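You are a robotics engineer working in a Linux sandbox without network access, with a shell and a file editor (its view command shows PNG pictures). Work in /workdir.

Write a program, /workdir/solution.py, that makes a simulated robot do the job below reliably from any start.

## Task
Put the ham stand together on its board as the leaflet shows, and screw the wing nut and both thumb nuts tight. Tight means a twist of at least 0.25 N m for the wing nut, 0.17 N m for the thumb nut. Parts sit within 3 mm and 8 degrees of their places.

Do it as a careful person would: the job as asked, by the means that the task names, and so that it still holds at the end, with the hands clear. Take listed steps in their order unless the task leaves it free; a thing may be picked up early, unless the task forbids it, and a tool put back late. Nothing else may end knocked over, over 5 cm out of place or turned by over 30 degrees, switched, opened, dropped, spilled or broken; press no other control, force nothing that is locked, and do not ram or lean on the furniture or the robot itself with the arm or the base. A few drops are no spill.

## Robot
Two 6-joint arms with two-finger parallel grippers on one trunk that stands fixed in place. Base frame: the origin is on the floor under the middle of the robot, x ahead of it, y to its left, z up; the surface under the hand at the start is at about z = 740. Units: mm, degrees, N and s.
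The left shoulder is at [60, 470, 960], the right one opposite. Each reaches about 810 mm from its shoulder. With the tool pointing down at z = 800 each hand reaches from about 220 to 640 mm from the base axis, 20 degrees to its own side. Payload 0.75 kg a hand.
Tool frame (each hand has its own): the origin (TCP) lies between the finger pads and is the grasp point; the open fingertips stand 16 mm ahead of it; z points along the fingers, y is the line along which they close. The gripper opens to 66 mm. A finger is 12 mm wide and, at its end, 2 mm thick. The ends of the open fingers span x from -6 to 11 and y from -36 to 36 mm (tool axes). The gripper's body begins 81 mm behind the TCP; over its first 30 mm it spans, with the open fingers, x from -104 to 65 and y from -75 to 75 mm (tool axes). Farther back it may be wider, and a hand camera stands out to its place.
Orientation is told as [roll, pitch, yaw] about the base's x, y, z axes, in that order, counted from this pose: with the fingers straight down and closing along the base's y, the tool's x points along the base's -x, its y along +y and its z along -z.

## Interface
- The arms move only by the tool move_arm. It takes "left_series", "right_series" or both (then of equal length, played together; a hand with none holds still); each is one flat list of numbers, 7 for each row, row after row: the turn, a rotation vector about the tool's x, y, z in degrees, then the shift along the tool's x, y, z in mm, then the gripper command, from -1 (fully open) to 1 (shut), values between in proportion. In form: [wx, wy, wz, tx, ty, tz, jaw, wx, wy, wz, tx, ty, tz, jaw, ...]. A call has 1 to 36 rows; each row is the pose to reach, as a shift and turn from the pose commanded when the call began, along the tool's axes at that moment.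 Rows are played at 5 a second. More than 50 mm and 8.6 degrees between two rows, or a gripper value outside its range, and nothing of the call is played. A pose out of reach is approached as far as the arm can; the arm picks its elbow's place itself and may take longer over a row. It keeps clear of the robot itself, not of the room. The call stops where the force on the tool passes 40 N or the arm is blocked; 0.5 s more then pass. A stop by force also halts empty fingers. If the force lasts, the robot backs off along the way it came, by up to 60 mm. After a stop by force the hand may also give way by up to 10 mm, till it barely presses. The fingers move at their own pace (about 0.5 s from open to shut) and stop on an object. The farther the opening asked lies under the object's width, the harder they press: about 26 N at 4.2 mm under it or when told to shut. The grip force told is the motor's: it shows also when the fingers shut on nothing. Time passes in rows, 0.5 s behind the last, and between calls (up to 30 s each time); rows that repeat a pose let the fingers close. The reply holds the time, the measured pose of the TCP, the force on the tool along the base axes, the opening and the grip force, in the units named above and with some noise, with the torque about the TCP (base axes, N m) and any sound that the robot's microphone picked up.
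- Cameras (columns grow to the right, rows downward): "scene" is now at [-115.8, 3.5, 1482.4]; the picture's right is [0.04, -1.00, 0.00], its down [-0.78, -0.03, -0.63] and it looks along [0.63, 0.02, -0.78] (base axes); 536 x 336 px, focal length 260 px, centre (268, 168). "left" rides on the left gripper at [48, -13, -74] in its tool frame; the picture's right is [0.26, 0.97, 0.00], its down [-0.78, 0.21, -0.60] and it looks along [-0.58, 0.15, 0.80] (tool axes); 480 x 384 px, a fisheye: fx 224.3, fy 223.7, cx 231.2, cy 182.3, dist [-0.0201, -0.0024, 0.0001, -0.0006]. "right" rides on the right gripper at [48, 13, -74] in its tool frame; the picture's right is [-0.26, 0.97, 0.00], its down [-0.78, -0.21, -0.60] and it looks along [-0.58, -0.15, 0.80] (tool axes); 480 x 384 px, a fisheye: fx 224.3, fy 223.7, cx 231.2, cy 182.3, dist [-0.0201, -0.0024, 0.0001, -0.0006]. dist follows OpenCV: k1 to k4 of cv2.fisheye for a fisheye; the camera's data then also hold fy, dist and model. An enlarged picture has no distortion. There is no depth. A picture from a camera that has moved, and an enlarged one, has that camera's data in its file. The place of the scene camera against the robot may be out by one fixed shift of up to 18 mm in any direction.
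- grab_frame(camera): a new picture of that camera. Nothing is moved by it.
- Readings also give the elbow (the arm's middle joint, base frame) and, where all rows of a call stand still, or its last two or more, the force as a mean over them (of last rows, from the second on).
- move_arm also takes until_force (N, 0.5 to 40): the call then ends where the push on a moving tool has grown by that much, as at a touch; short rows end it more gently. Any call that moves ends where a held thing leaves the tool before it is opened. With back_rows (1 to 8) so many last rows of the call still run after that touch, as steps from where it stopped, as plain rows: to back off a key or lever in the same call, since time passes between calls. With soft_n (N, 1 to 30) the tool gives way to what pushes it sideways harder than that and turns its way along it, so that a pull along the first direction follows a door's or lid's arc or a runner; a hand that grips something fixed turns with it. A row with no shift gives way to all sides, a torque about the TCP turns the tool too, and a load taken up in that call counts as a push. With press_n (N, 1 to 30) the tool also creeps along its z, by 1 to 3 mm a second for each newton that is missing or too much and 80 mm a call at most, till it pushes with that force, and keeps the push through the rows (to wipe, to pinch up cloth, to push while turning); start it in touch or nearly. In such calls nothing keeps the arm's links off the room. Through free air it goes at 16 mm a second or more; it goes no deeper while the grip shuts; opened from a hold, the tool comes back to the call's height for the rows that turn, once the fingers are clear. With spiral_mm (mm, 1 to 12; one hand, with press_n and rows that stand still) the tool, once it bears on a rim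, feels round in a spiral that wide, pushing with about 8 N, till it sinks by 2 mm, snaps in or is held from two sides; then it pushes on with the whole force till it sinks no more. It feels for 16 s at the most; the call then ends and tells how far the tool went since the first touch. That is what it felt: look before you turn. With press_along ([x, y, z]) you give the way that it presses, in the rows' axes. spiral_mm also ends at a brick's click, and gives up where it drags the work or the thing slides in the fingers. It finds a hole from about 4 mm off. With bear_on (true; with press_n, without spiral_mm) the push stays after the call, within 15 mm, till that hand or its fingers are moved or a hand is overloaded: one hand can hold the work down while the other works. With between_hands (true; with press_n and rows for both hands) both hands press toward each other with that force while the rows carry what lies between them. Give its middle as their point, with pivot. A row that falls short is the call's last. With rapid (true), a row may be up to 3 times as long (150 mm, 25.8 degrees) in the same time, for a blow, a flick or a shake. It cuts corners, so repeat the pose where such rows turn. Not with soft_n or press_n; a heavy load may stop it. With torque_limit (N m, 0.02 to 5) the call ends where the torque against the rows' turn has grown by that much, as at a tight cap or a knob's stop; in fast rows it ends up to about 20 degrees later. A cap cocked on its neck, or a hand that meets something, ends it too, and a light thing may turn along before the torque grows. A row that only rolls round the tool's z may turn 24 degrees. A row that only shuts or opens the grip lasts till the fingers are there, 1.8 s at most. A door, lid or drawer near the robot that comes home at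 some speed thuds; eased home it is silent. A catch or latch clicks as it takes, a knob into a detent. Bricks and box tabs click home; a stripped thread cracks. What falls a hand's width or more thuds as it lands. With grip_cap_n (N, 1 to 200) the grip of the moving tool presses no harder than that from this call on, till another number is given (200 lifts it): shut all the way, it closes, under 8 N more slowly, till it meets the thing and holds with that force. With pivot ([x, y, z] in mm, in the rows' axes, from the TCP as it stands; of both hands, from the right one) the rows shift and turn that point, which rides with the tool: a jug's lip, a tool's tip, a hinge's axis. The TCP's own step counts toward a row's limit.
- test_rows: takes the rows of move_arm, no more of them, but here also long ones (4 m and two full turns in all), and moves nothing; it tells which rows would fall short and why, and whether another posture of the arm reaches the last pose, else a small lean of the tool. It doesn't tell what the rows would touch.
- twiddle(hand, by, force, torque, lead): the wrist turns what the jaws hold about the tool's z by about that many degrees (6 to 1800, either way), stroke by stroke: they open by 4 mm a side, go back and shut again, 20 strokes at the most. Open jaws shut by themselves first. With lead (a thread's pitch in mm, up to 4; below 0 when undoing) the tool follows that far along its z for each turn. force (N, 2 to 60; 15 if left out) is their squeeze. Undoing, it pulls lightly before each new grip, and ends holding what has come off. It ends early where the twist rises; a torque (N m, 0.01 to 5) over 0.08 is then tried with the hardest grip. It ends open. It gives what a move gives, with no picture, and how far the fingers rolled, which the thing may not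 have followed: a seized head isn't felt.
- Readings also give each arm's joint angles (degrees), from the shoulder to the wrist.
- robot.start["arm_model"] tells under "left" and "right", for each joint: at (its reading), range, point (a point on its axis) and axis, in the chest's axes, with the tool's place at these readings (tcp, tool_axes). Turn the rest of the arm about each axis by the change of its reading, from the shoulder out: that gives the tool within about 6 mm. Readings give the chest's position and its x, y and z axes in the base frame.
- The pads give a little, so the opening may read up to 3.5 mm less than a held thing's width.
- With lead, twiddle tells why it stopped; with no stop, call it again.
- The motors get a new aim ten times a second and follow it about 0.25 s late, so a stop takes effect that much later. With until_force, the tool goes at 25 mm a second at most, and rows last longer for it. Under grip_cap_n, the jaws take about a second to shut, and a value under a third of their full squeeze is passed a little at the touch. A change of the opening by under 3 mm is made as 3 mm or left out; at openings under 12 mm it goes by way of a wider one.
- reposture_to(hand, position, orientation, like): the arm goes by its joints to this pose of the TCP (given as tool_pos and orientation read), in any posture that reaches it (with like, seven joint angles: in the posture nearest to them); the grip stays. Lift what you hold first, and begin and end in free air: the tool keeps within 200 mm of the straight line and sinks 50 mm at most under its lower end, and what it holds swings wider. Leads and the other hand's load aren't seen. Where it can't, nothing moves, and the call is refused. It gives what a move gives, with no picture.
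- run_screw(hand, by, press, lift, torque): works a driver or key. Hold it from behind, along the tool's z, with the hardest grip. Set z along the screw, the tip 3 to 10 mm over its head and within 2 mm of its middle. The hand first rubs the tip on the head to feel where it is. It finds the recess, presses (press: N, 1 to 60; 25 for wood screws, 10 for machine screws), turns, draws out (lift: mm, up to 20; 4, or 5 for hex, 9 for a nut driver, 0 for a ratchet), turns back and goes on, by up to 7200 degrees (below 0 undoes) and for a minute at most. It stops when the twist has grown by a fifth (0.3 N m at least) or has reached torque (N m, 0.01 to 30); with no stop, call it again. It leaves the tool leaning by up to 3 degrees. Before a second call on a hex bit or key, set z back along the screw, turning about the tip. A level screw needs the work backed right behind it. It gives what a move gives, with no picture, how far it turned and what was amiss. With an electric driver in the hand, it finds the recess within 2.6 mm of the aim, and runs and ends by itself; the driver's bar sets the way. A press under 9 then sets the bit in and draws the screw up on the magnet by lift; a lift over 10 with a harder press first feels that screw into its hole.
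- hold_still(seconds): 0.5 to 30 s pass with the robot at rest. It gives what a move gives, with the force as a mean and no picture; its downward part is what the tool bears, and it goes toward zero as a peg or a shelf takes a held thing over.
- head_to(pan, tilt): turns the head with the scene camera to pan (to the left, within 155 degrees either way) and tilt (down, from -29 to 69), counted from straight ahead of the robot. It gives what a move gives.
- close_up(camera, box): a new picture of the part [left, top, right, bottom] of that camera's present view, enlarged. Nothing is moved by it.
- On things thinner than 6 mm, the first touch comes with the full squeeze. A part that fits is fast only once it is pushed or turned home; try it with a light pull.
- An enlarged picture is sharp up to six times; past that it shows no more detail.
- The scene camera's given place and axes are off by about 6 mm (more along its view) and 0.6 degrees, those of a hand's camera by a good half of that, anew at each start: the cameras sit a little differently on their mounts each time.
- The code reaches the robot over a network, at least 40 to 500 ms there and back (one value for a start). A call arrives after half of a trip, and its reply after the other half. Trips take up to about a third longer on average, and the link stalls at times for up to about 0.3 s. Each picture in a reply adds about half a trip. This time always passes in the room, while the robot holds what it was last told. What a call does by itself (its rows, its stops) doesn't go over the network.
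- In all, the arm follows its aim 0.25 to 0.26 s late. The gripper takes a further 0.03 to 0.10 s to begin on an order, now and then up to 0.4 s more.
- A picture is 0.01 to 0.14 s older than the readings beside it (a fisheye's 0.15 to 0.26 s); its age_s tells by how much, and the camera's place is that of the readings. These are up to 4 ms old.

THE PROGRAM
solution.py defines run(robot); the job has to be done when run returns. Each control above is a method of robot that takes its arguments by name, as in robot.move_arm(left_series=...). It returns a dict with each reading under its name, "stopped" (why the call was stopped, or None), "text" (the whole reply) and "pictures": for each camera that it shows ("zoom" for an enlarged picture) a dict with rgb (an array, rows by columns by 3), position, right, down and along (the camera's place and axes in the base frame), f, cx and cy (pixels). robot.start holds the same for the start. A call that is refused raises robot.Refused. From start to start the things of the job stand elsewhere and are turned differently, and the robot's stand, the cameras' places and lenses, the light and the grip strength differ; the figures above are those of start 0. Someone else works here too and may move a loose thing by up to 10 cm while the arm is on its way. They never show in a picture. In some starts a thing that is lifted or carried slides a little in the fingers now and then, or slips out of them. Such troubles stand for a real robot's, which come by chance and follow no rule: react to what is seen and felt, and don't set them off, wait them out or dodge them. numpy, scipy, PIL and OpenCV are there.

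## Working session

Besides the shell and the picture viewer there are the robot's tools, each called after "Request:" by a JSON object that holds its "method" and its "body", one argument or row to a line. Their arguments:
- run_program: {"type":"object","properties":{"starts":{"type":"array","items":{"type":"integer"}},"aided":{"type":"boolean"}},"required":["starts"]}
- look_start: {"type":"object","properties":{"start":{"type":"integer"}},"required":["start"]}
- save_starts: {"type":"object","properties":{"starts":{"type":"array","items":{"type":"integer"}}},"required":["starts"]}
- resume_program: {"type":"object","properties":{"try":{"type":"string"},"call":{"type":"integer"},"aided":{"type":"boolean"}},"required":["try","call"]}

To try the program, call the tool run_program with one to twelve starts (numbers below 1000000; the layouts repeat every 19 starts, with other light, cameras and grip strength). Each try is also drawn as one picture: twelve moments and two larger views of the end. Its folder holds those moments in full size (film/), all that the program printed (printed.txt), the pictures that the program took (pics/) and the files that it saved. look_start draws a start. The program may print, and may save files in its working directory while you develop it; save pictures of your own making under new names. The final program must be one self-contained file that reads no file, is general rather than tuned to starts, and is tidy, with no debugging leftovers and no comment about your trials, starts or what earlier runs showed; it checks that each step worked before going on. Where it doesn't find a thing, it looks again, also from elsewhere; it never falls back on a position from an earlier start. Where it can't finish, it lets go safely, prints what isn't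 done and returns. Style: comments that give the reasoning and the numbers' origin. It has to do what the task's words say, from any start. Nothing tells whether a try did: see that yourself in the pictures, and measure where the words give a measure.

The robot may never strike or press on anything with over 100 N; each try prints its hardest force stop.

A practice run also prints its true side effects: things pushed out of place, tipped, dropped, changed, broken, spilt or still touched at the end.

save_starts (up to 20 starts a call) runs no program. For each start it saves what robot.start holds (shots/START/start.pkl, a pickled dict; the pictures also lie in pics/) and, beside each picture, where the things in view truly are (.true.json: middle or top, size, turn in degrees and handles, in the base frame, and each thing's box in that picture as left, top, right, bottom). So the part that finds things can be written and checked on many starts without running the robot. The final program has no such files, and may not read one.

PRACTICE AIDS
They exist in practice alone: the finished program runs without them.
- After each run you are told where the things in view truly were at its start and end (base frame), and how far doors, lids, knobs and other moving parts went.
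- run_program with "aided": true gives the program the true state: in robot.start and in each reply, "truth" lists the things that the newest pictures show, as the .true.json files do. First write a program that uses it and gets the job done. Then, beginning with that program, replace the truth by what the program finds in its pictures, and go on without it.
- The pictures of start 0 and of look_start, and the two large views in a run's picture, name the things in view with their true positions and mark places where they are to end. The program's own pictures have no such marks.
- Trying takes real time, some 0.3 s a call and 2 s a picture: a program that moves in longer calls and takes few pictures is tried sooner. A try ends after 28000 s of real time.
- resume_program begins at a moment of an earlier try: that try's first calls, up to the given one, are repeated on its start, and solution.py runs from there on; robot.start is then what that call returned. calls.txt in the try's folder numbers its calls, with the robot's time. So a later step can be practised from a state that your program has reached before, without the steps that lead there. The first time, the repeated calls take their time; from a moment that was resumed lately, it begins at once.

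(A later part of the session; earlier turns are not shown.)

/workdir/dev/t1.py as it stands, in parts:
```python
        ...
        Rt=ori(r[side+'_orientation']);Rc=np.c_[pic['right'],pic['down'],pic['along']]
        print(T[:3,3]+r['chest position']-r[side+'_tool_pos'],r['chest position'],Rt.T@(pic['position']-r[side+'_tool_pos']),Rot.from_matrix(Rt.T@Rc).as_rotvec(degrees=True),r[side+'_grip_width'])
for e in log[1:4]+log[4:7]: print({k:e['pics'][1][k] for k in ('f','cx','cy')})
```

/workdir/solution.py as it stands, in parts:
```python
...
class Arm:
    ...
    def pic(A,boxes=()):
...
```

```bash
cd /workdir; cat > dev/a_geom.py <<'E'
import itertools

import cv2
import numpy as np
from scipy.spatial import ConvexHull
from scipy.spatial.transform import Rotation

DEG = np.pi / 180
UP = np.array([0.0, 0.0, 1.0])
TABLE_Z = 740.0


# ---------------------------------------------------------------------------
# Poses: 4 x 4 matrices, mm and radians
# ---------------------------------------------------------------------------
def pose(p=(0, 0, 0), R=None):
    T = np.eye(4)
    T[:3, 3] = p
    if R is not None:
        T[:3, :3] = R
    return T


def rot(vector):
    return cv2.Rodrigues(np.asarray(vector, float))[0]


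def rotvec(R):
    return Rotation.from_matrix(R[:3, :3]).as_rotvec()


def flat(x=0.0, y=0.0, z=0.0, yaw=0.0):
    """The pose of something that stands upright."""
    return pose((x, y, z), rot(UP * yaw))


def inv(T):
    return pose(-T[:3, :3].T @ T[:3, 3], T[:3, :3].T)


def carry(T, points):
    return np.asarray(points, float) @ T[:3, :3].T + T[:3, 3]


def shifted(T, by):
    return pose(by) @ T


def yaw_of(T):
    return np.arctan2(T[1, 0], T[0, 0])


def tilt_of(T):
    return np.arccos(np.clip(T[2, 2], -1, 1))


def wrap(angle, period=2 * np.pi):
    return (angle + period / 2) % period - period / 2


def norm(v):
    return np.linalg.norm(v, axis=-1)


def adjoint(T):
    """Takes a small motion (shift, turn) in the axes of T to the base frame."""
    A = np.zeros((6, 6))
    A[:3, :3] = A[3:, 3:] = T[:3, :3]
    A[:3, 3:] = np.cross(T[:3, 3], T[:3, :3].T).T
    return A


def spread(xy, z, tilt, yaw):
    """Six standard deviations of a pose, given in mm and degrees."""
    return np.array([xy, xy, z, tilt * DEG, tilt * DEG, yaw * DEG])


# ---------------------------------------------------------------------------
# Shapes: convex solids (they hide and they collide) and the edges a camera sees
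# ---------------------------------------------------------------------------
class Shape:
    """Each edge carries a slack: how far, in mm, it may show off its drawn place."""

    def __init__(self):
        self.solids, self.corners = [], []
        self.lines, self.circles, self.mantles = [], [], []

    def solid(self, points, slack=None):
        """The hull of these points; with a slack, its creases are edges too."""
        points = np.array(points, float)
        hull = ConvexHull(points)
        self.solids.append(np.unique(hull.equations.round(4), axis=0))
        self.corners.append(points[hull.vertices])
        if slack:
            for i, near in enumerate(hull.neighbors):
                for k, j in enumerate(near):
                    if i < j and hull.equations[i, :3] @ hull.equations[j, :3] < 0.98:
                        self.line(*points[np.delete(hull.simplices[i], k)], slack)

    def box(self, xs, ys, zs, slack=None):
        self.solid(list(itertools.product(xs, ys, zs)), slack)

    def line(self, a, b, slack=0.1):
        self.lines.append([*a, *b, slack])

    def rectangle(self, xs, ys, z, slack=0.1):
        for x in xs:
            self.line((x, ys[0], z), (x, ys[1], z), slack)
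        for y in ys:
            self.line((xs[0], y, z), (xs[1], y, z), slack)

    def circle(self, x, y, z, r, slack=0.1):
        self.circles.append((x, y, z, r, slack))

    def post(self, x, y, zs, rs, slack=0.15):
        """An upright cylinder or cone; its outline depends on the viewpoint."""
        rs = np.broadcast_to(rs, 2)
        self.solid([(x + r * np.cos(a), y + r * np.sin(a), z)
                    for z, r in zip(zs, rs) for a in np.arange(12) * np.pi / 6])
        if slack:
            self.mantles.append((x, y, *zs, *rs, slack))

    def edges(self, eye, step):
        """Points on the edges as seen from eye: place, direction, slack."""
        lines = list(self.lines)
        for x, y, z0, z1, r0, r1, slack in self.mantles:
            d = eye - (x, y, z0)
            lean = (r0 + (r1 - r0) * d[2] / (z1 - z0)) / np.hypot(d[0], d[1])
            for side in (-1, 1) if abs(lean) < 0.9 else ():
                a = np.arctan2(d[1], d[0]) + side * np.arccos(lean)
                c, s = np.cos(a), np.sin(a)
                lines.append([x + r0 * c, y + r0 * s, z0, x + r1 * c, y + r1 * s, z1, slack])
        rows = [np.zeros((0, 7))]
        for line in np.array(lines):
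            a, d = line[:3], line[3:6] - line[:3]
            n = int(round(norm(d) / (step * max(1.0, 2 * line[6]))))
            if n:
                t = (np.arange(n)[:, None] + 0.5) / n
                rows.append(np.c_[a + t * d, np.tile([*d / norm(d), line[6]], (n, 1))])
        for x, y, z, r, slack in self.circles:
            n = max(8, int(9 * r / step))
            a = np.arange(n) * 2 * np.pi / n
            c, s, one = np.cos(a), np.sin(a), np.ones(n)
            rows.append(np.c_[x + r * c, y + r * s, z * one, -s, c, 0 * one, slack * one])
        rows = np.vstack(rows)
        return rows[:, :3], rows[:, 3:6], rows[:, 6]

    def hides(self, eye, points, grown):
        """Which lines of sight pass through the solids, each grown by so many mm."""
        hidden = np.zeros(len(points), bool)
        for planes in self.solids:
            start = planes[:, :3] @ eye + planes[:, 3] - grown
            rate = (points - eye) @ planes[:, :3].T
            t = -start / np.where(abs(rate) < 1e-9, 1e-9, rate)
            enter = np.where(rate <= -1e-9, t, 0).max(1)
            leave = np.where(rate > -1e-9, t, 1).min(1)
            hidden |= enter < np.minimum(leave, 1)
        return hidden

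    def distance(self, points):
        """A lower bound of each point's distance from the solids."""
        return np.min([(points @ s[:, :3].T + s[:, 3]).max(1) for s in self.solids], axis=0)
E
cat > dev/c_vision.py <<'E'


# ---------------------------------------------------------------------------
# Belief: one Gaussian over small corrections to all poses (a Kalman filter).
# Cameras, arms and parts are all off by more than the holes allow; what counts
# is their relative pose, which the shared covariance keeps exact.
# ---------------------------------------------------------------------------
class Belief:
    def __init__(self):
        self.cov = np.zeros((0, 0))
        self.members = []

    def enrol(self, member, sigma):
        first = len(self.cov)
        self.cov = np.pad(self.cov, (0, len(sigma)))
        member.belief, member.at = self, np.arange(first, len(self.cov))
        self.cov[member.at, member.at] = np.square(sigma)
        self.members.append(member)

    def save(self):
        return [m.value for m in self.members], self.cov.copy()

    def restore(self, saved, change=None):
        self.cov = saved[1].copy()
        for member, value in zip(self.members, saved[0]):
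            member.value = value
            if change is not None:
                member.nudge(change[member.at])

    def fade(self, at, keep, sigma):
        """These states keep only a share of what was known and gain fresh doubt."""
        scale = np.ones(len(self.cov))
        scale[at] = keep
        self.cov *= np.outer(scale, scale)
        self.cov[at, at] += np.square(sigma)

    def measure(self, rows, misses, sigma):
        """A linear measurement: rows @ correction should equal misses."""
        gain = self.cov @ rows.T @ np.linalg.inv(rows @ self.cov @ rows.T + np.diag(np.square(sigma)))
        self.restore(self.save(), gain @ misses)
        self.cov = self.cov - gain @ rows @ self.cov


class Frame:
    """A pose in the belief, given in its parent's axes (no parent: the base)."""

    def __init__(self, belief, value, sigma, parent=None):
        self.value, self.parent = value, parent
        belief.enrol(self, sigma)

    def nudge(self, d):
        self.value = self.value @ pose(d[:3], rot(d[3:]))

    @property
    def T(self):
        return self.parent.T @ self.value if self.parent else self.value

    def jacobian(self):
        """The frame's small motion in the base frame for each state."""
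        J = self.parent.jacobian() if self.parent else np.zeros((6, len(self.belief.cov)))
        J[:, self.at] += adjoint(self.T)
        return J

    def loosen(self, sigma):
        self.belief.fade(self.at, 1.0, sigma)

    def put(self, T, sigma, parent=None):
        """Forget the old pose: the frame is about at T in this parent."""
        self.value, self.parent = T, parent
        self.belief.fade(self.at, 0.0, sigma)

    def ride(self, parent):
        """Stay where it is, but go with another parent from now on."""
        T, J = self.T, self.jacobian()
        self.value, self.parent = (inv(parent.T) @ T if parent else T), parent
        A = np.eye(len(self.belief.cov))
        A[self.at] = adjoint(inv(T)) @ (J - parent.jacobian() if parent else J)
        self.belief.cov = A @ self.belief.cov @ A.T


# ---------------------------------------------------------------------------
# Pictures, and fitting the shapes' edges to them
# ---------------------------------------------------------------------------
BINS = 8            # edge directions told apart in the coarse search
HALF_EDGE = 0.035   # brightness step per pixel, relative, that counts as half an edge


def camera_pose(picture):
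    R = np.c_[picture["right"], picture["down"], picture["along"]]
    return pose(picture["position"], Rotation.from_matrix(R).as_matrix())


class View:
    """A picture with its lens and the Frame of the camera that took it."""

    def __init__(self, picture, camera):
        self.camera = camera
        self.f = np.array([picture["f"], picture.get("fy", picture["f"])])
        self.centre = np.array([picture["cx"], picture["cy"]]) - 0.5
        self.fisheye = picture["dist"] if picture.get("model") == "fisheye" else None
        self.rgb = cv2.GaussianBlur(picture["rgb"].astype(np.float32), (0, 0), 0.8)
        self.size = np.array(self.rgb.shape[1::-1])
        self.responses = {}

    def pixels(self, points):
        """Points in the camera's axes to columns and rows."""
        xy, z = points[..., :2], points[..., 2:]
        if self.fisheye is None:
            return self.centre + self.f * xy / np.maximum(z, 1.0)
        r = norm(xy)[..., None] + 1e-9
        angle = np.minimum(np.arctan2(r, z), 1.5)
        bent = angle * (1 + sum(k * angle ** (2 * i + 2) for i, k in enumerate(self.fisheye)))
        return self.centre + self.f * bent * xy / r

    def project(self, points):
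        return self.pixels(carry(inv(self.camera.T), points))

    def contains(self, uv, margin=4):
        inside = ((uv > margin) & (uv < self.size - 1 - margin)).all(-1)
        if self.fisheye is not None:    # the lens's circle ends at about one radian
            inside &= norm((uv - self.centre) / self.f) < 0.98
        return inside

    def colour(self, uv):
        grid = uv.reshape(len(uv), -1, 2).astype(np.float32)
        found = cv2.remap(self.rgb, grid, None, cv2.INTER_LINEAR, borderMode=cv2.BORDER_REPLICATE)
        return found.reshape(*uv.shape[:-1], 3)

    def response(self, reach):
        """For each direction, how well an edge shows within reach pixels, 0 to 1."""
        if 0 not in self.responses:
            gx, gy = (cv2.Sobel(self.rgb, cv2.CV_32F, *d, scale=1 / 8) for d in ((1, 0), (0, 1)))
            xx, yy, xy = (cv2.blur((a * b).sum(2), (3, 3)) for a, b in ((gx, gx), (gy, gy), (gx, gy)))
            step = np.sqrt(np.hypot(xx - yy, 2 * xy)) / (self.rgb.mean(2) + 25)
            angle = 0.5 * np.arctan2(2 * xy, xx - yy)
            self.responses[0] = np.array([
                step ** 2 / (step ** 2 + (1.5 * HALF_EDGE) ** 2) * np.cos(angle - np.float32(b * np.pi / BINS)) ** 8
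                for b in range(BINS)])
        if reach not in self.responses:
            disc = cv2.getStructuringElement(cv2.MORPH_ELLIPSE, (2 * reach + 1,) * 2)
            self.responses[reach] = np.array([
                cv2.blur(cv2.dilate(r, disc), (reach | 1,) * 2) for r in self.responses[0]])
        return self.responses[reach]

    def score(self, uv, normals, reach):
        """The edge response under points (..., n, 2), for each point."""
        bins = np.round(np.arctan2(normals[:, 1], normals[:, 0]) * BINS / np.pi).astype(int) % BINS
        u, v = np.moveaxis(np.clip(np.round(uv), 0, self.size - 1).astype(int), -1, 0)
        return self.response(reach)[bins, v, u]

    def crossings(self, uv, normals, reach):
        """Edges met along each normal: their offsets and their strengths, 0 to 1."""
        t = np.arange(-reach - 2, reach + 3)
        along = normals[:, None, ::-1] * (1, -1)
        line = uv[:, None] + t[:, None] * normals[:, None]
        profile = sum(self.colour(line + s * along) for s in (-1.5, 0, 1.5)) / 3
        slope = norm(profile[:, 2:] - profile[:, :-2]) / 2
        a, b, c = slope[:, :-2], slope[:, 1:-1], slope[:, 2:]
        peak = (b > a) & (b >= c)
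        offset = t[2:-2] + np.where(peak, 0.5 * (a - c) / np.minimum(a - 2 * b + c, -1e-6), 0)
        step = b / (profile[:, 2:-2].mean(2) + 25)
        return offset, peak * step ** 3 / (step ** 3 + HALF_EDGE ** 3)


class Sighting:
    """The edge points of one thing that one view should show."""

    def __init__(self, view, thing, blockers):
        self.view, self.thing = view, thing
        eye = view.camera.T[:3, 3]
        own_eye = carry(inv(thing.T), eye)
        per_mm = view.f[0] / norm(own_eye - np.vstack(thing.shape.corners).mean(0))
        points, tangents, slack = thing.shape.edges(own_eye, max(0.7, 6 / per_mm))
        shown = np.flatnonzero(view.contains(view.project(carry(thing.T, points))))
        for other in blockers:
            to_other = inv(other.T)
            grown = -0.25 if other is thing else other.veil
            shown = shown[~other.shape.hides(carry(to_other, eye), carry(to_other @ thing.T, points[shown]), grown)]
        self.points, self.tangents = points[shown], tangents[shown]
        self.noise = np.hypot(0.4, slack[shown] * per_mm)
        self.support = 0.0

    def linearise(self):
        """Pixels, edge normals, and how the pixels go with the states."""
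        T, camera = self.thing.T, self.view.camera.T
        world = carry(T, self.points)
        seen = carry(inv(camera), world)
        self.uv = self.view.pixels(seen)
        by_shift = np.stack([(self.view.pixels(seen + 0.01 * axis) - self.uv) / 0.01 for axis in camera[:3, :3]], 2)
        along = np.einsum("nij,nj->ni", by_shift, self.tangents @ T[:3, :3].T)
        self.normals = along[:, ::-1] * (1, -1) / (norm(along)[:, None] + 1e-9)
        self.by_twist = np.concatenate([by_shift, np.cross(world[:, None], by_shift)], 2)
        self.twist = self.thing.jacobian() - self.view.camera.jacobian()


def search_edges(belief, sightings, beam=12):
    """Coarse to fine, try corrections along the belief's most doubtful directions.

    Returns the best correction and how many pixels it may still be off."""
    scale = np.sqrt(np.diag(belief.cov)) + 1e-12
    values, vectors = np.linalg.eigh(belief.cov / np.outer(scale, scale))
    root = scale[:, None] * vectors * np.sqrt(np.maximum(values, 0))
    some = [slice(None, None, max(1, len(s.uv) // 120)) for s in sightings]
    flows = [s.by_twist[k] @ (s.twist @ root) for s, k in zip(sightings, some)]
    stack = np.concatenate(flows).reshape(-1, len(root))
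    _, size, modes = np.linalg.svd(stack, full_matrices=False)
    size = size[:5] / np.sqrt(len(stack) / 2)       # pixels per standard deviation
    count = max(1, int((size > 1.0).sum()))
    size, modes = size[:count], modes[:count]
    flows = [(f @ modes.T).astype(np.float32) for f in flows]

    def axes(reach, limit):
        steps = [np.arange(-n, n + 1) for n in np.minimum(np.round(3.3 * size / (1.5 * reach)), limit)]
        return [s * 1.5 * reach / px for s, px in zip(steps, size)]

    reach = 2
    while np.prod([len(a) for a in axes(reach, 99)]) > 8000:
        reach *= 2
    tried = np.array(list(itertools.product(*axes(reach, 99))), np.float32)
    while True:
        total = sum(s.view.score(s.uv[k] + np.tensordot(tried, f, (1, 2)), s.normals[k], reach).sum(1)
                    for s, k, f in zip(sightings, some, flows))
        merit = total / (len(stack) / 2) - 0.003 * (tried ** 2).sum(1)
        tried = tried[np.argsort(-merit)[:beam]]
        if reach == 1:
            return root @ modes.T @ tried[0]
        reach //= 2
        around = np.array(list(itertools.product(*axes(reach, 1))), np.float32)
        tried = np.unique((tried[:, None] + around).reshape(-1, count).round(4), axis=0)


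def fit_edges(belief, views, things, blockers):
    """Update the belief from the views. Returns the sightings, each with its
    support: the share of its edge points at which the picture shows an edge."""
    def sight():
        found = [Sighting(v, t, blockers) for v in views for t in things]
        found = [s for s in found if len(s.points) >= 8]
        for s in found:
            s.linearise()
        return found

    prior, sightings = belief.save(), sight()
    if not sightings:
        return []
    change = search_edges(belief, sightings)
    eye, posterior = np.eye(len(change)), prior[1]
    for k, blur in enumerate((4, 3, 2.2, 1.6, 1.2, 0.9, 0.6, 0.5, 0.5)):
        belief.restore(prior, change)
        if k in (0, 4):
            sightings = sight()
        information, pull = 0 * eye, 0 * change
        for s in sightings:
            s.linearise()
            width = np.hypot(s.noise, blur)[:, None]
            offset, strength = s.view.crossings(s.uv, s.normals, int(min(14, 3 * width.max())))
            match = strength * np.exp(-0.5 * (offset / width) ** 2)
            total = match.sum(1) + 1e-9
            miss = (match * offset).sum(1) / total
            # Neighbouring points share their errors, so many count no more than 40.
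            weight = total / (total + 0.3) / width[:, 0] ** 2 * min(1.0, 40 / len(miss))
            rows = np.einsum("ni,nij->nj", s.normals, s.by_twist)
            information += s.twist.T @ (rows.T * weight) @ rows @ s.twist
            pull += s.twist.T @ (rows.T @ (weight * miss))
            s.matched = np.minimum(1.0, 1.5 * match.max(1))
            s.support = s.matched.mean()
        posterior = np.linalg.solve(eye + prior[1] @ information, prior[1])
        change = posterior @ (pull + information @ change)
    belief.restore(prior, change)
    belief.cov = (posterior + posterior.T) / 2
    return sightings
E
cat > dev/dims.py <<'E'
import json,pickle,sys
exec(open('dev/a_geom.py').read());exec(open('dev/c_vision.py').read())
np.set_printoptions(precision=2,suppress=True,linewidth=160)
class Thing(Frame):
    veil=-0.25
    def __init__(s,b,shape,T,sig,parent=None): super().__init__(b,T,sig,parent);s.shape=shape
def load(path):
    p=json.load(open(path+'.json'));p={k:(np.array(v) if isinstance(v,list) else v) for k,v in p.items()}
    p['rgb']=cv2.imread(path+'.png')[...,::-1].copy();return p
def draw(view,sights,sc=2):
    im=cv2.resize(np.clip(view.rgb,0,255).astype(np.uint8)[...,::-1],None,fx=sc,fy=sc,interpolation=cv2.INTER_CUBIC)
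    for s in sights:
        if s.view is not view: continue
        s.linearise()
        m=getattr(s,'matched',np.ones(len(s.uv)))
        for (u,v),k in zip(s.uv,m):
            cv2.circle(im,(int(((u+.5)*sc-.5)*16),int(((v+.5)*sc-.5)*16)),int(16*1.1),(255,255,0) if k>.5 else (255,0,255),-1,cv2.LINE_AA,4)
    return im
def tile(ims,cols,out):
    h=max(i.shape[0] for i in ims);w=max(i.shape[1] for i in ims)
    M=np.zeros(((len(ims)+cols-1)//cols*h,cols*w,3),np.uint8)
    for k,im in enumerate(ims):
        r,c=divmod(k,cols);M[r*h:r*h+im.shape[0],c*w:c*w+im.shape[1]]=im
    cv2.imwrite(out,M)
E
cat > dev/t2.py <<'E'
exec(open('dev/dims.py').read())
# back-project hand-picked points on horizontal planes, after PnP on known sizes
def pnp(pic,obj,uv):
    K=np.array([[pic['f'],0,pic['cx']],[0,pic['f'],pic['cy']],[0,0,1]])
    ok,r,t=cv2.solvePnP(np.array(obj,float),np.array(uv,float),K,None,flags=cv2.SOLVEPNP_SQPNP)
    T=pose(t.ravel(),rot(r.ravel()));print('reproj',np.abs(cv2.projectPoints(np.array(obj,float),r,t,K,None)[0][:,0]-uv).max())
    return inv(T)
def hit(pic,C,uv,ax,val):
    d=C[:3,:3]@np.array([(uv[0]-pic['cx'])/pic['f'],(uv[1]-pic['cy'])/pic['f'],1]);return C[:3,3]+d*(val-C[ax,3])/d[ax]
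p=load('runs/007_start1/pics/008_zoom');B=flat(407,99,740,-88*DEG);C=inv(B)@camera_pose(p)
print('board',[hit(p,C,(u-1072,v),2,22) for u,v in [(1181,156),(1504,150),(1515,241),(1163,250),(1212,198),(1333,194),(1430,193),(1484,192)]])
p=load('runs/007_start1/pics/006_zoom');C=inv(B)@camera_pose(p)
print([hit(p,C,uv,2,30) for uv in [(183,207),(265,205),(260,262),(173,264),(392,232),(478,231),(399,232),(471,231)]],hit(p,C,(152,69),2,208))
p=load('runs/007_start1/pics/007_zoom');C=inv(B)@camera_pose(p)
print([hit(p,C,(u-536,v),1,-75) for u,v in [(972,268),(969,288),(700,275),(700,292)]],[hit(p,C,(u-536,v),1,0) for u,v in [(821,174),(821,187),(917,172),(916,185)]])
log,am=pickle.load(open('runs/007_start1/log.pkl','rb'))
R0=np.diag([-1.,1,-1])
for e,pts in zip(log[1:4]+log[4:7],[[(53,141),(52,185),(362,219),(343,255),(0,144),(0,275),(480,282),(387,480)],[(120,157),(116,202),(307,205),(290,242)],[(193,176),(240,189),(227,228)],[(61,207),(79,243),(375,127),(377,175)],[(119,193),(135,231),(308,145),(313,190)],[(186,176),(199,217),(233,164)]]):
    s=e['side'];r=e['r'];T=pose(r[s+'_tool_pos'],Rotation.from_euler('xyz',r[s+'_orientation'],degrees=True).as_matrix()@R0)
    p=e['pics'][1];C=inv(T)@camera_pose(p)
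    print(s,r[s+'_grip_width'],[hit(p,C,uv,2,16) for uv in pts[:4]])
E
python3 dev/t2.py
```

```text
board [array([-222.,   61.,   22.]), array([213.39,  56.88,  22.  ]), array([211.9 , -88.37,  22.  ]), array([-219.27,  -86.89,   22.  ]), array([-170.5 ,  -10.31,   22.  ]), array([-15.11,  -9.15,  22.  ]), array([110.25, -11.74,  22.  ]), array([180.21, -12.48,  22.  ])]
[array([-198.1 ,   13.88,   30.  ]), array([-138.54,   13.72,   30.  ]), array([-136.02,  -36.97,   30.  ]), array([-197.17,  -36.63,   30.  ]), array([-44.38, -13.82,  30.  ]), array([ 17.4, -15. ,  30. ]), array([-39.35, -13.99,  30.  ]), array([ 12.36, -14.83,  30.  ])] [-162.57  -19.55  208.  ]
[array([215.27, -75.  ,   4.55]), array([216.19, -75.  , -22.86]), array([ 22.07, -75.  ,   5.53]), array([ 20.45, -75.  , -17.63])] [array([110.71,   0.  ,  20.46]), array([110.89,   0.  ,   4.22]), array([181.42,   0.  ,  19.74]), array([181.91,   0.  ,   3.49])]
left 65.9 [array([  7.09, -36.99,  16.  ]), array([ -3.  , -36.72,  16.  ]), array([ 6.63, 32.65, 16.  ]), array([-3.72, 32.64, 16.  ])]
left 40.0 [array([  7.32, -23.11,  16.  ]), array([ -3.42, -22.56,  16.  ]), array([ 6.87, 19.12, 16.  ]), array([-3.38, 18.9 , 16.  ])]
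left 10.0 [array([ 7.01, -7.31, 16.  ]), array([ 6.68,  3.39, 16.  ]), array([-3.61,  3.33, 16.  ])]
right 65.9 [array([ 11.1 , -32.04,  16.  ]), array([  1.24, -32.25,  16.  ]), array([11.42, 37.15, 16.  ]), array([ 0.78, 37.05, 16.  ])]
right 40.0 [array([ 10.5 , -18.22,  16.  ]), array([  0.45, -18.31,  16.  ]), array([10.63, 23.56, 16.  ]), array([ 0.23, 23.24, 16.  ])]
right 10.0 [array([10.53, -2.86, 16.  ]), array([ 0.17, -2.93, 16.  ]), array([10.58,  7.54, 16.  ])]
```

```bash
cd /workdir; cat > dev/shapes_d.py <<'E'
D=dict(
 b_t=26,b_rod=-165,b_ring=-10,b_pin=150,b_pd=35,b_fx=30.5,b_fy=25.5,b_fh=8,b_fw=2.7,b_ro=30.5,b_ri=25.5,b_rh=5,b_ph=16,b_pr=3.5,b_pt=2.5,b_rr=4,b_top=208,b_th=186,b_tt=2.9,b_e=1,
 c_y=13,c_t=8,c_hole=4.5,c_hx=35,c_wx=22,c_y1=45,c_z1=39,c_y2=47,c_z2=36.5,c_z0=8,
 u_x=25,u_y=20,u_h=140,u_hole=5.3,u_dx=16,u_dr=4,u_dt=2.7,
 a_h=20,a_y=20,a_hx=-15,a_dx=16,a_r0=5.3,a_r1=4.8,a_sx=68,a_sw=8,a_sl=8,a_c=1.5,
 d_ro=29,d_ri=26.5,d_rb=23,d_h=20,d_f=3,d_rf=21,
 y_z0=18,y_z1=26,y_x=8,y_y=42,y_p=35,y_pr=6,y_sh=80,y_sr=3,y_tt=2.1,y_top=104,
 k_hx=35,k_r=4,k_y=10,k_h=12,
 n_r=12,n_h=12,n_hole=3.3,
 w_rb=8.5,w_rt=7.5,w_h=12,w_hole=4.2,w_t=1.6,w_x=20.5,w_z=20,w_x1=14,w_z1=16,w_z2=9,w_z3=3,w_x2=16,
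 f_tip=16,f_x=5,f_s=0.17,f_t=1.5,f_o=0.35,f_gap=0,
 t_z=12,t_hx=-75,t_hy=25,t_hw=17,t_hl=17,t_hz=26)
def board():
    s=Shape();t=D['b_t'];e=D['b_e']
    s.box((-220+e,220-e),(-75+e,75-e),(2,t-e),1.0)
    x,fx,fy,fh,fw=D['b_rod'],D['b_fx'],D['b_fy'],D['b_fh'],D['b_fw']
    s.rectangle((x-fx,x+fx),(-fy,fy),t+fh);s.rectangle((x-fx+fw,x+fx-fw),(-fy+fw,fy-fw),t+fh,0.3)
    s.circle(D['b_ring'],0,t+D['b_rh'],D['b_ro']);s.circle(D['b_ring'],0,t+D['b_rh'],D['b_ri'])
    for k in (-1,1):
        s.post(D['b_pin']+k*D['b_pd'],0,(t,t+D['b_ph']-2),D['b_pr']);s.circle(D['b_pin']+k*D['b_pd'],0,t+D['b_ph'],D['b_pt'])
    s.post(x,0,(t,D['b_top']-3),D['b_rr']);s.circle(x,0,D['b_top'],D['b_tt'])
    return s
def cradle():
    s=Shape();y,t=D['c_y'],D['c_t']
    s.box((-47,47),(-y,y),(0,t),0.1)
    for k in (-1,1):
        s.circle(k*D['c_hx'],0,t,D['c_hole'])
        s.solid([(x,k*a,b) for x in (-D['c_wx'],D['c_wx']) for a,b in ((y,D['c_z0']),(D['c_y1'],D['c_z1']),(D['c_y2'],D['c_z2']),(y+D['c_y2']-D['c_y1'],D['c_z0']+D['c_z2']-D['c_z1']))],0.15)
    return s
def upright():
    s=Shape();h=D['u_h'];s.box((-D['u_x'],D['u_x']),(-D['u_y'],D['u_y']),(0,h),0.15);s.circle(0,0,h,D['u_hole'])
    for k in (-1,1): s.post(k*D['u_dx'],0,(h,150),D['u_dr']);s.circle(k*D['u_dx'],0,152,D['u_dt'])
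    return s
def arm():
    s=Shape();h=D['a_h'];s.box((-90,90),(-D['a_y'],D['a_y']),(0,h),0.1)
    s.circle(D['a_hx'],0,h,D['a_r0'])
    for k in (-1,1): s.circle(D['a_hx']+k*D['a_dx'],0,h,D['a_r1'])
    x,w,l=D['a_sx'],D['a_sw'],D['a_sl']
    s.rectangle((x-w,x+w),(-l,l),h)
    return s
def dish():
    s=Shape();h=D['d_h'];s.post(0,0,(0,h),(D['d_rb'],D['d_ro']));s.circle(0,0,h,D['d_ro']);s.circle(0,0,h,D['d_ri']);s.circle(0,0,0,D['d_rb'],.4)
    return s
def yoke():
    s=Shape();s.box((-D['y_x'],D['y_x']),(-D['y_y'],D['y_y']),(D['y_z0'],D['y_z1']),0.4)
    for k in (-1,1):
        y=k*D['y_p'];s.post(0,y,(D['y_z1'],D['y_sh']),D['y_pr']);s.circle(0,y,D['y_sh'],D['y_pr']);s.post(0,y,(D['y_sh'],D['y_top']-2),D['y_sr']);s.circle(0,y,D['y_top'],D['y_tt'])
    return s
def bar():
    s=Shape();s.box((-48,48),(-D['k_y'],D['k_y']),(0,D['k_h']),0.15)
    for k in (-1,1): s.circle(k*D['k_hx'],0,D['k_h'],D['k_r'])
    return s
def nut():
    s=Shape();s.post(0,0,(0,D['n_h']),D['n_r'],.3);s.circle(0,0,D['n_h'],D['n_r'],.2);s.circle(0,0,0,D['n_r'],.4);s.circle(0,0,D['n_h'],D['n_hole']);return s
def wing():
    s=Shape();h=D['w_h'];s.post(0,0,(0,h),(D['w_rb'],D['w_rt']));s.circle(0,0,h,D['w_rt']);s.circle(0,0,h,D['w_hole']);s.circle(0,0,0,D['w_rb'],.4)
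    for k in (-1,1): s.solid([(k*x,y,z) for y in (-D['w_t'],D['w_t']) for x,z in ((7,h),(D['w_x1'],D['w_z']),(D['w_x'],D['w_z1']),(D['w_x'],D['w_z2']),(D['w_x2'],D['w_z3']+2),(7,D['w_z3']))],.3)
    return s
def tray():
    s=Shape();s.box((-119,119),(-99,99),(0,6));s.rectangle((-119,119),(-99,99),9,1.5);return s
def fingers(w):
    s=Shape();z=D['f_tip']
    for k in (-1,1):
        y=w/2+D['f_gap']
        s.solid([(m*(D['f_x']+d*D['f_s']),k*(y+o),z-d) for m in (-1,1) for d in (0,40) for o in (0,D['f_t']+d*D['f_o'])],0.1)
    return s
E
cat > dev/fitd.py <<'E'
exec(open('dev/dims.py').read());exec(open('dev/shapes_d.py').read())
from scipy.optimize import least_squares
from scipy.spatial import cKDTree
def fit_dims(items,keys,rounds=2,prior=1.5):
    """items: list of dict(pics=[...], make=fn, T=world pose, csig=camera sigma, others=[(shape,T)])"""
    for rnd in range(rounds):
        data=[];ims=[]
        for it in items:
            b=Belief();cam=Frame(b,it.get('C',camera_pose(it['pics'][0])),it['csig'] if 'C' not in it else spread(1,1,.5,.5))
            th=Thing(b,it['make'](),it['T'],spread(.01,.01,.01,.01))
            oth=[]
            for sh,T in it.get('others',[]):
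                o=Thing(b,sh,inv(camera_pose(it['pics'][0]))@T,spread(.01,.01,.01,.01),cam);o.veil=4;oth.append(o)
            views=[View(p,cam) for p in it['pics']]
            S=fit_edges(b,views,[th],[th]+oth);it['C']=cam.T
            obs=[]
            for s in S:
                s.linearise();off,st=s.view.crossings(s.uv,s.normals,6);m=st*np.exp(-.5*(off/(3 if rnd==0 else 1.5))**2);k=m.argmax(1);i=np.arange(len(k));ok=m[i,k]>.2
                obs.append((s.view,s.points[ok],s.tangents[ok],(s.uv+off[i,k][:,None]*s.normals)[ok],s.normals[ok],s.noise[ok]))
            data.append((it,inv(cam.T)@th.T,obs));ims+=[draw(v,S,1.3) for v in views]
            it['sup']=[round(s.support,2) for s in S]
        if not keys: break
        x0=np.array([D[k] for k in keys],float)
        def res(x):
            for k,v in zip(keys,x): D[k]=v
            out=[(x[:len(keys)]-x0)/prior*.3]
            for n,(it,T,obs) in enumerate(data):
                d=x[len(keys)+6*n:][:6];T2=T@pose(d[:3],rot(d[3:]/100));out.append(d*.1)
                P,Tn,_=it['make']().edges(inv(T2)[:3,3],0.5);tr=cKDTree(np.c_[P,3*abs(Tn)])
                for view,pts,tg,uv,nr,noise in obs:
                    _,j=tr.query(np.c_[pts,3*abs(tg)]);q=P[j]+Tn[j]*((pts-P[j])*Tn[j]).sum(1)[:,None]
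                    out.append(((view.pixels(carry(T2,q))-uv)*nr).sum(1)/noise)
            return np.concatenate(out)
        r=least_squares(lambda x:res(x+np.r_[x0,np.zeros(6*len(data))]-10),np.ones(len(keys)+6*len(data))*10,loss='soft_l1',diff_step=5e-3,max_nfev=8)
        x=r.x-10+np.r_[x0,np.zeros(6*len(data))];res(x)
        sd=np.sqrt(np.diag(np.linalg.inv(r.jac.T@r.jac)))
        for n,(it,T,obs) in enumerate(data):
            d=x[len(keys)+6*n:][:6];it['C']=it['T']@inv(T@pose(d[:3],rot(d[3:]/100)))
    if keys: print(' '.join(f'{k}={D[k]:.2f}({s:.1f})' for k,s in zip(keys,sd)))
    print([it['sup'] for it in items])
    return ims
MOUNT={'left':pose([47.5,-13.3,-74.3],rot(np.radians([-31.14,-23.94,72.42]))),'right':pose([48,13.5,-74],rot(np.radians([-25.68,-33.33,100.82])))}
def bigf():
    s=Shape()
    for k in (-1,1): s.solid([(m*(6+d*.2),k*(33+o),16-d) for m in (-1,1) for d in (0,70) for o in (0,2+d*.4)])
    return s
def hand(names,make,T,side,run='005_start1'):
    pics=[load(f'runs/{run}/pics/{n:03d}_zoom') for n in names]
    return dict(pics=pics,make=make,T=T,csig=spread(8,6,2.5,2.5),others=[(bigf(),camera_pose(pics[0])@inv(MOUNT[side]))])
def scene(names,make,T,run):
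    return dict(pics=[load(f'runs/{run}/pics/{n:03d}_zoom') for n in names],make=make,T=T,csig=spread(10,10,.6,.6))
E
cat > dev/t3.py <<'E'
exec(open('dev/fitd.py').read())
import time;t0=time.time()
B=flat(407,99,740,-88*DEG)
items=[scene([6,7],board,B,'007_start1'),scene([18,19],board,flat(524,-22,740,-89*DEG),'004_start0'),hand([45,46,48],board,B,'left'),hand([51,52],board,B,'left'),hand([25],board,B,'right'),hand([13],board,B,'right')]
ims=fit_dims(items,[]);print(time.time()-t0)
tile(ims,3,'pics/m.png')
E
python3 dev/t3.py
```

```text
[[np.float64(0.77), np.float64(0.87)], [np.float64(0.75), np.float64(0.87)], [np.float64(0.68), np.float64(0.69), np.float64(0.52)], [np.float64(0.61), np.float64(0.66)], [np.float64(0.69)], [np.float64(0.72)]]
5.799801826477051
```

View /workdir/pics/m.png

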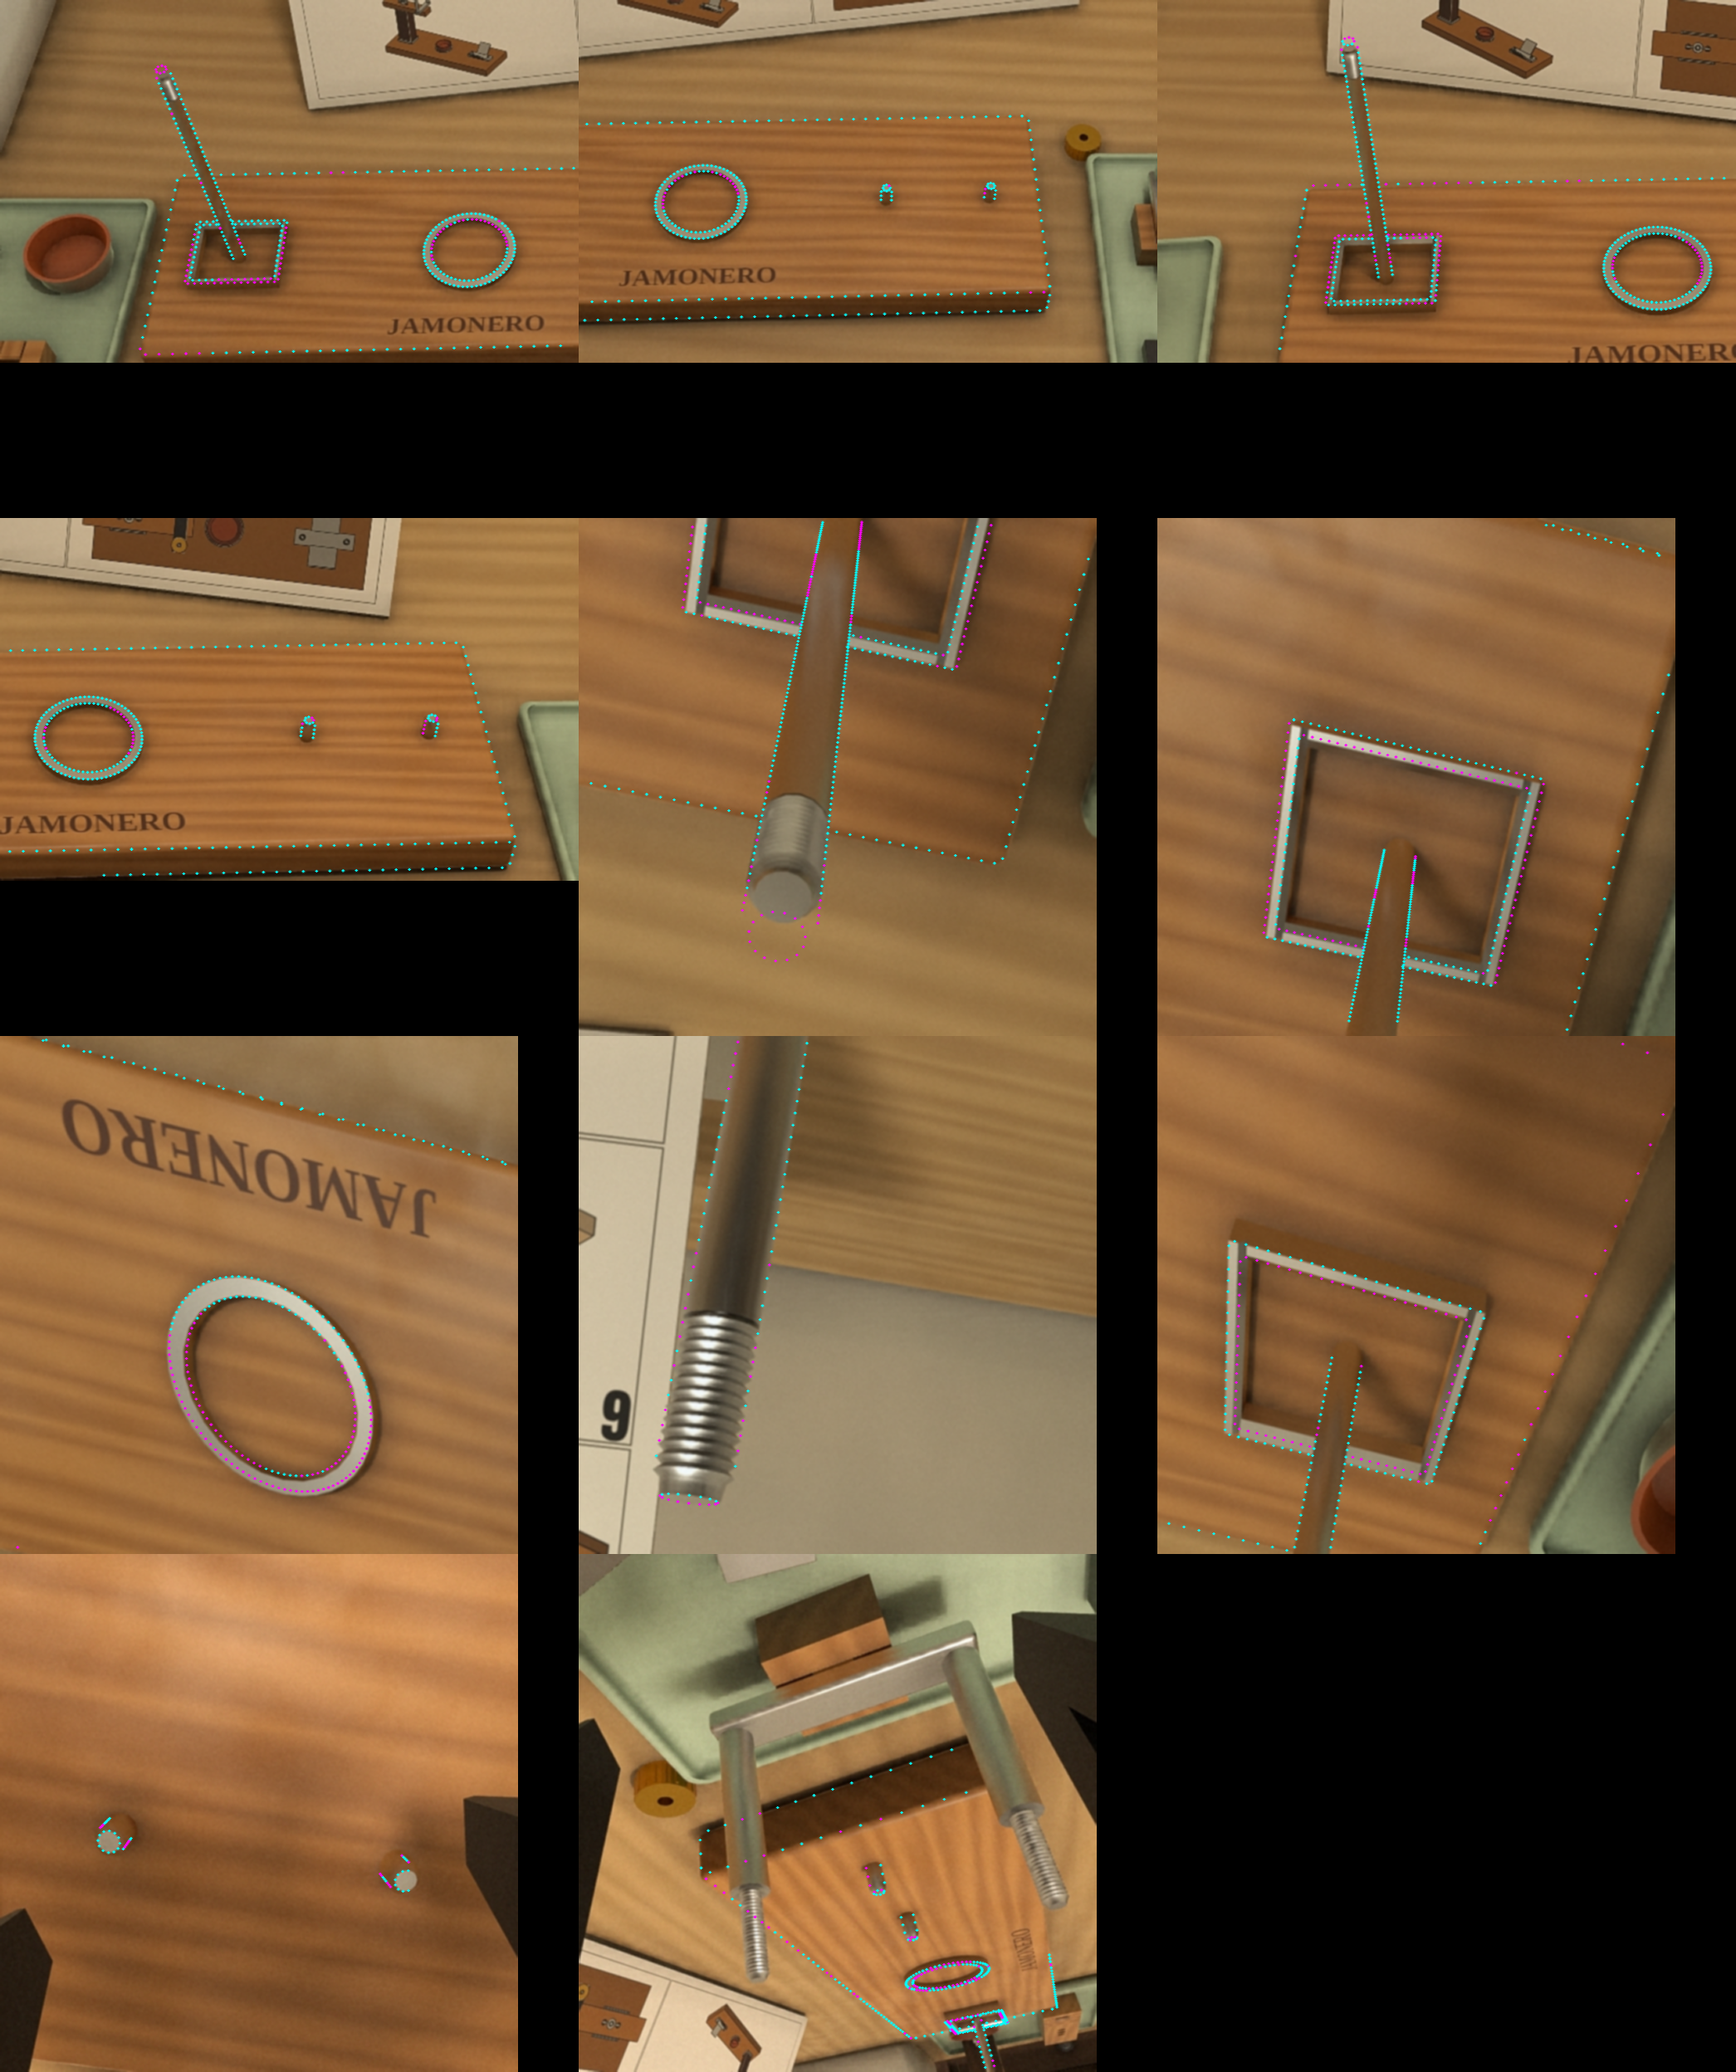

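```bash
cd /workdir; cat > dev/t3.py <<'E'
exec(open('dev/fitd.py').read())
B=flat(407,99,740,-88*DEG)
D.update(b_top=204,b_fx=30,b_fy=25,b_fw=2.5,b_ri=25.2)
items=[scene([6,7],board,B,'007_start1'),scene([18,19],board,flat(524,-22,740,-89*DEG),'004_start0'),hand([45,46,48],board,B,'left'),hand([51,52],board,B,'left'),hand([25],board,B,'right'),hand([13],board,B,'right'),hand([12],board,B,'left','007_start1')]
ims=fit_dims(items,'b_t b_rod b_ring b_pin b_pd b_fx b_fy b_fh b_fw b_ro b_ri b_rh b_ph b_pr b_pt b_rr b_top b_tt'.split(),4)
ims=[cv2.resize(i,None,fx=.7,fy=.7,interpolation=cv2.INTER_AREA) for i in ims]
tile([ims[i] for i in (0,4,5,6,7,8,9,10)],4,'pics/m.png')
E
cat > dev/t4.py <<'E'
exec(open('dev/fitd.py').read())
out=[]
def go(items,keys):
    ims=fit_dims(items,keys.split(),4);out.extend(cv2.resize(i,None,fx=.6,fy=.6,interpolation=cv2.INTER_AREA) for i in ims)
T=flat(392,-288,746,81*DEG)
go([hand([4],cradle,T,'right'),hand([9],cradle,T,'right'),scene([17],cradle,flat(501,-389,746,-91*DEG),'004_start0')],'c_y c_t c_hole c_hx c_wx c_y1 c_z1 c_y2 c_z2 c_z0')
T=flat(393,-205,748,-90*DEG)
go([hand([5],yoke,T,'right'),hand([10],yoke,T,'right'),hand([13],yoke,T,'right'),scene([17],yoke,flat(493,-315,748,-90*DEG),'004_start0')],'y_z1 y_x y_p y_pr y_sh y_sr y_tt y_top')
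go([hand([17],bar,flat(300,-230,746,-90*DEG),'right')],'k_hx k_r')
go([hand([20],nut,flat(255,-372,740),'right')],'n_hole')
go([hand([31],upright,flat(418,530,746,-90*DEG),'left'),scene([16],upright,flat(480,446,746,76*DEG),'004_start0')],'u_h u_hole u_dx u_dr u_dt')
go([hand([35,36],arm,flat(318,470,746,-90*DEG),'left'),scene([16],arm,flat(414,368,746,-86*DEG),'004_start0')],'a_hx a_dx a_r0 a_r1 a_sx a_sw a_sl')
go([hand([41],dish,flat(413,385,746),'left'),scene([16],dish,flat(522,312,746),'004_start0')],'d_ri d_rb')
go([hand([40],wing,flat(418,455,746,-90*DEG),'left'),scene([16],wing,flat(489,383,746,114*DEG),'004_start0')],'w_rt w_h w_hole')
tile(out,5,'pics/m2.png')
E
sed -i 's/round(s.support,2)/round(float(s.support),2)/' dev/fitd.py
python3 dev/t3.py & python3 dev/t4.py; wait
```

```text
c_y=12.32(0.0) c_t=9.89(0.0) c_hole=5.06(0.0) c_hx=35.23(0.0) c_wx=22.04(0.0) c_y1=45.45(0.0) c_z1=40.42(0.1) c_y2=47.37(0.0) c_z2=37.00(0.1) c_z0=9.74(0.1)
[[0.84], [0.78], [0.83]]
y_z1=25.64(0.1) y_x=7.36(0.1) y_p=36.57(0.1) y_pr=5.57(0.0) y_sh=80.45(0.2) y_sr=2.99(0.0) y_tt=2.07(0.0) y_top=104.70(0.3)
[[0.82], [0.81], [0.89], [0.88]]
k_hx=36.01(0.1) k_r=4.13(0.0)
[[0.91]]
n_hole=3.20(0.0)
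[[0.96]]
u_h=139.84(0.1) u_hole=5.26(0.0) u_dx=16.06(0.0) u_dr=4.00(0.0) u_dt=2.49(0.0)
[[0.97], [0.96]]
a_hx=-15.05(0.1) a_dx=16.01(0.0) a_r0=5.13(0.0) a_r1=4.63(0.0) a_sx=68.92(0.0) a_sw=6.94(0.0) a_sl=7.93(0.0)
[[1.0, 0.99], [0.98]]
d_ri=26.41(0.0) d_rb=23.91(0.1)
[[0.97], [0.94]]
w_rt=8.53(0.0) w_h=11.76(0.1) w_hole=4.32(0.0)
[[0.83], [0.76]]
b_t=26.04(0.2) b_rod=-164.39(0.1) b_ring=-10.03(0.1) b_pin=149.75(0.2) b_pd=34.97(0.1) b_fx=29.46(0.0) b_fy=24.52(0.0) b_fh=10.99(0.2) b_fw=2.13(0.0) b_ro=30.85(0.0) b_ri=26.11(0.0) b_rh=6.58(0.1) b_ph=15.48(0.1) b_pr=3.82(0.0) b_pt=2.41(0.0) b_rr=3.86(0.0) b_top=207.54(0.3) b_tt=2.89(0.0)
[[0.97, 0.98], [0.95, 0.99], [0.89, 0.95, 0.98], [0.67, 0.62], [0.86], [0.75], [0.97]]
```

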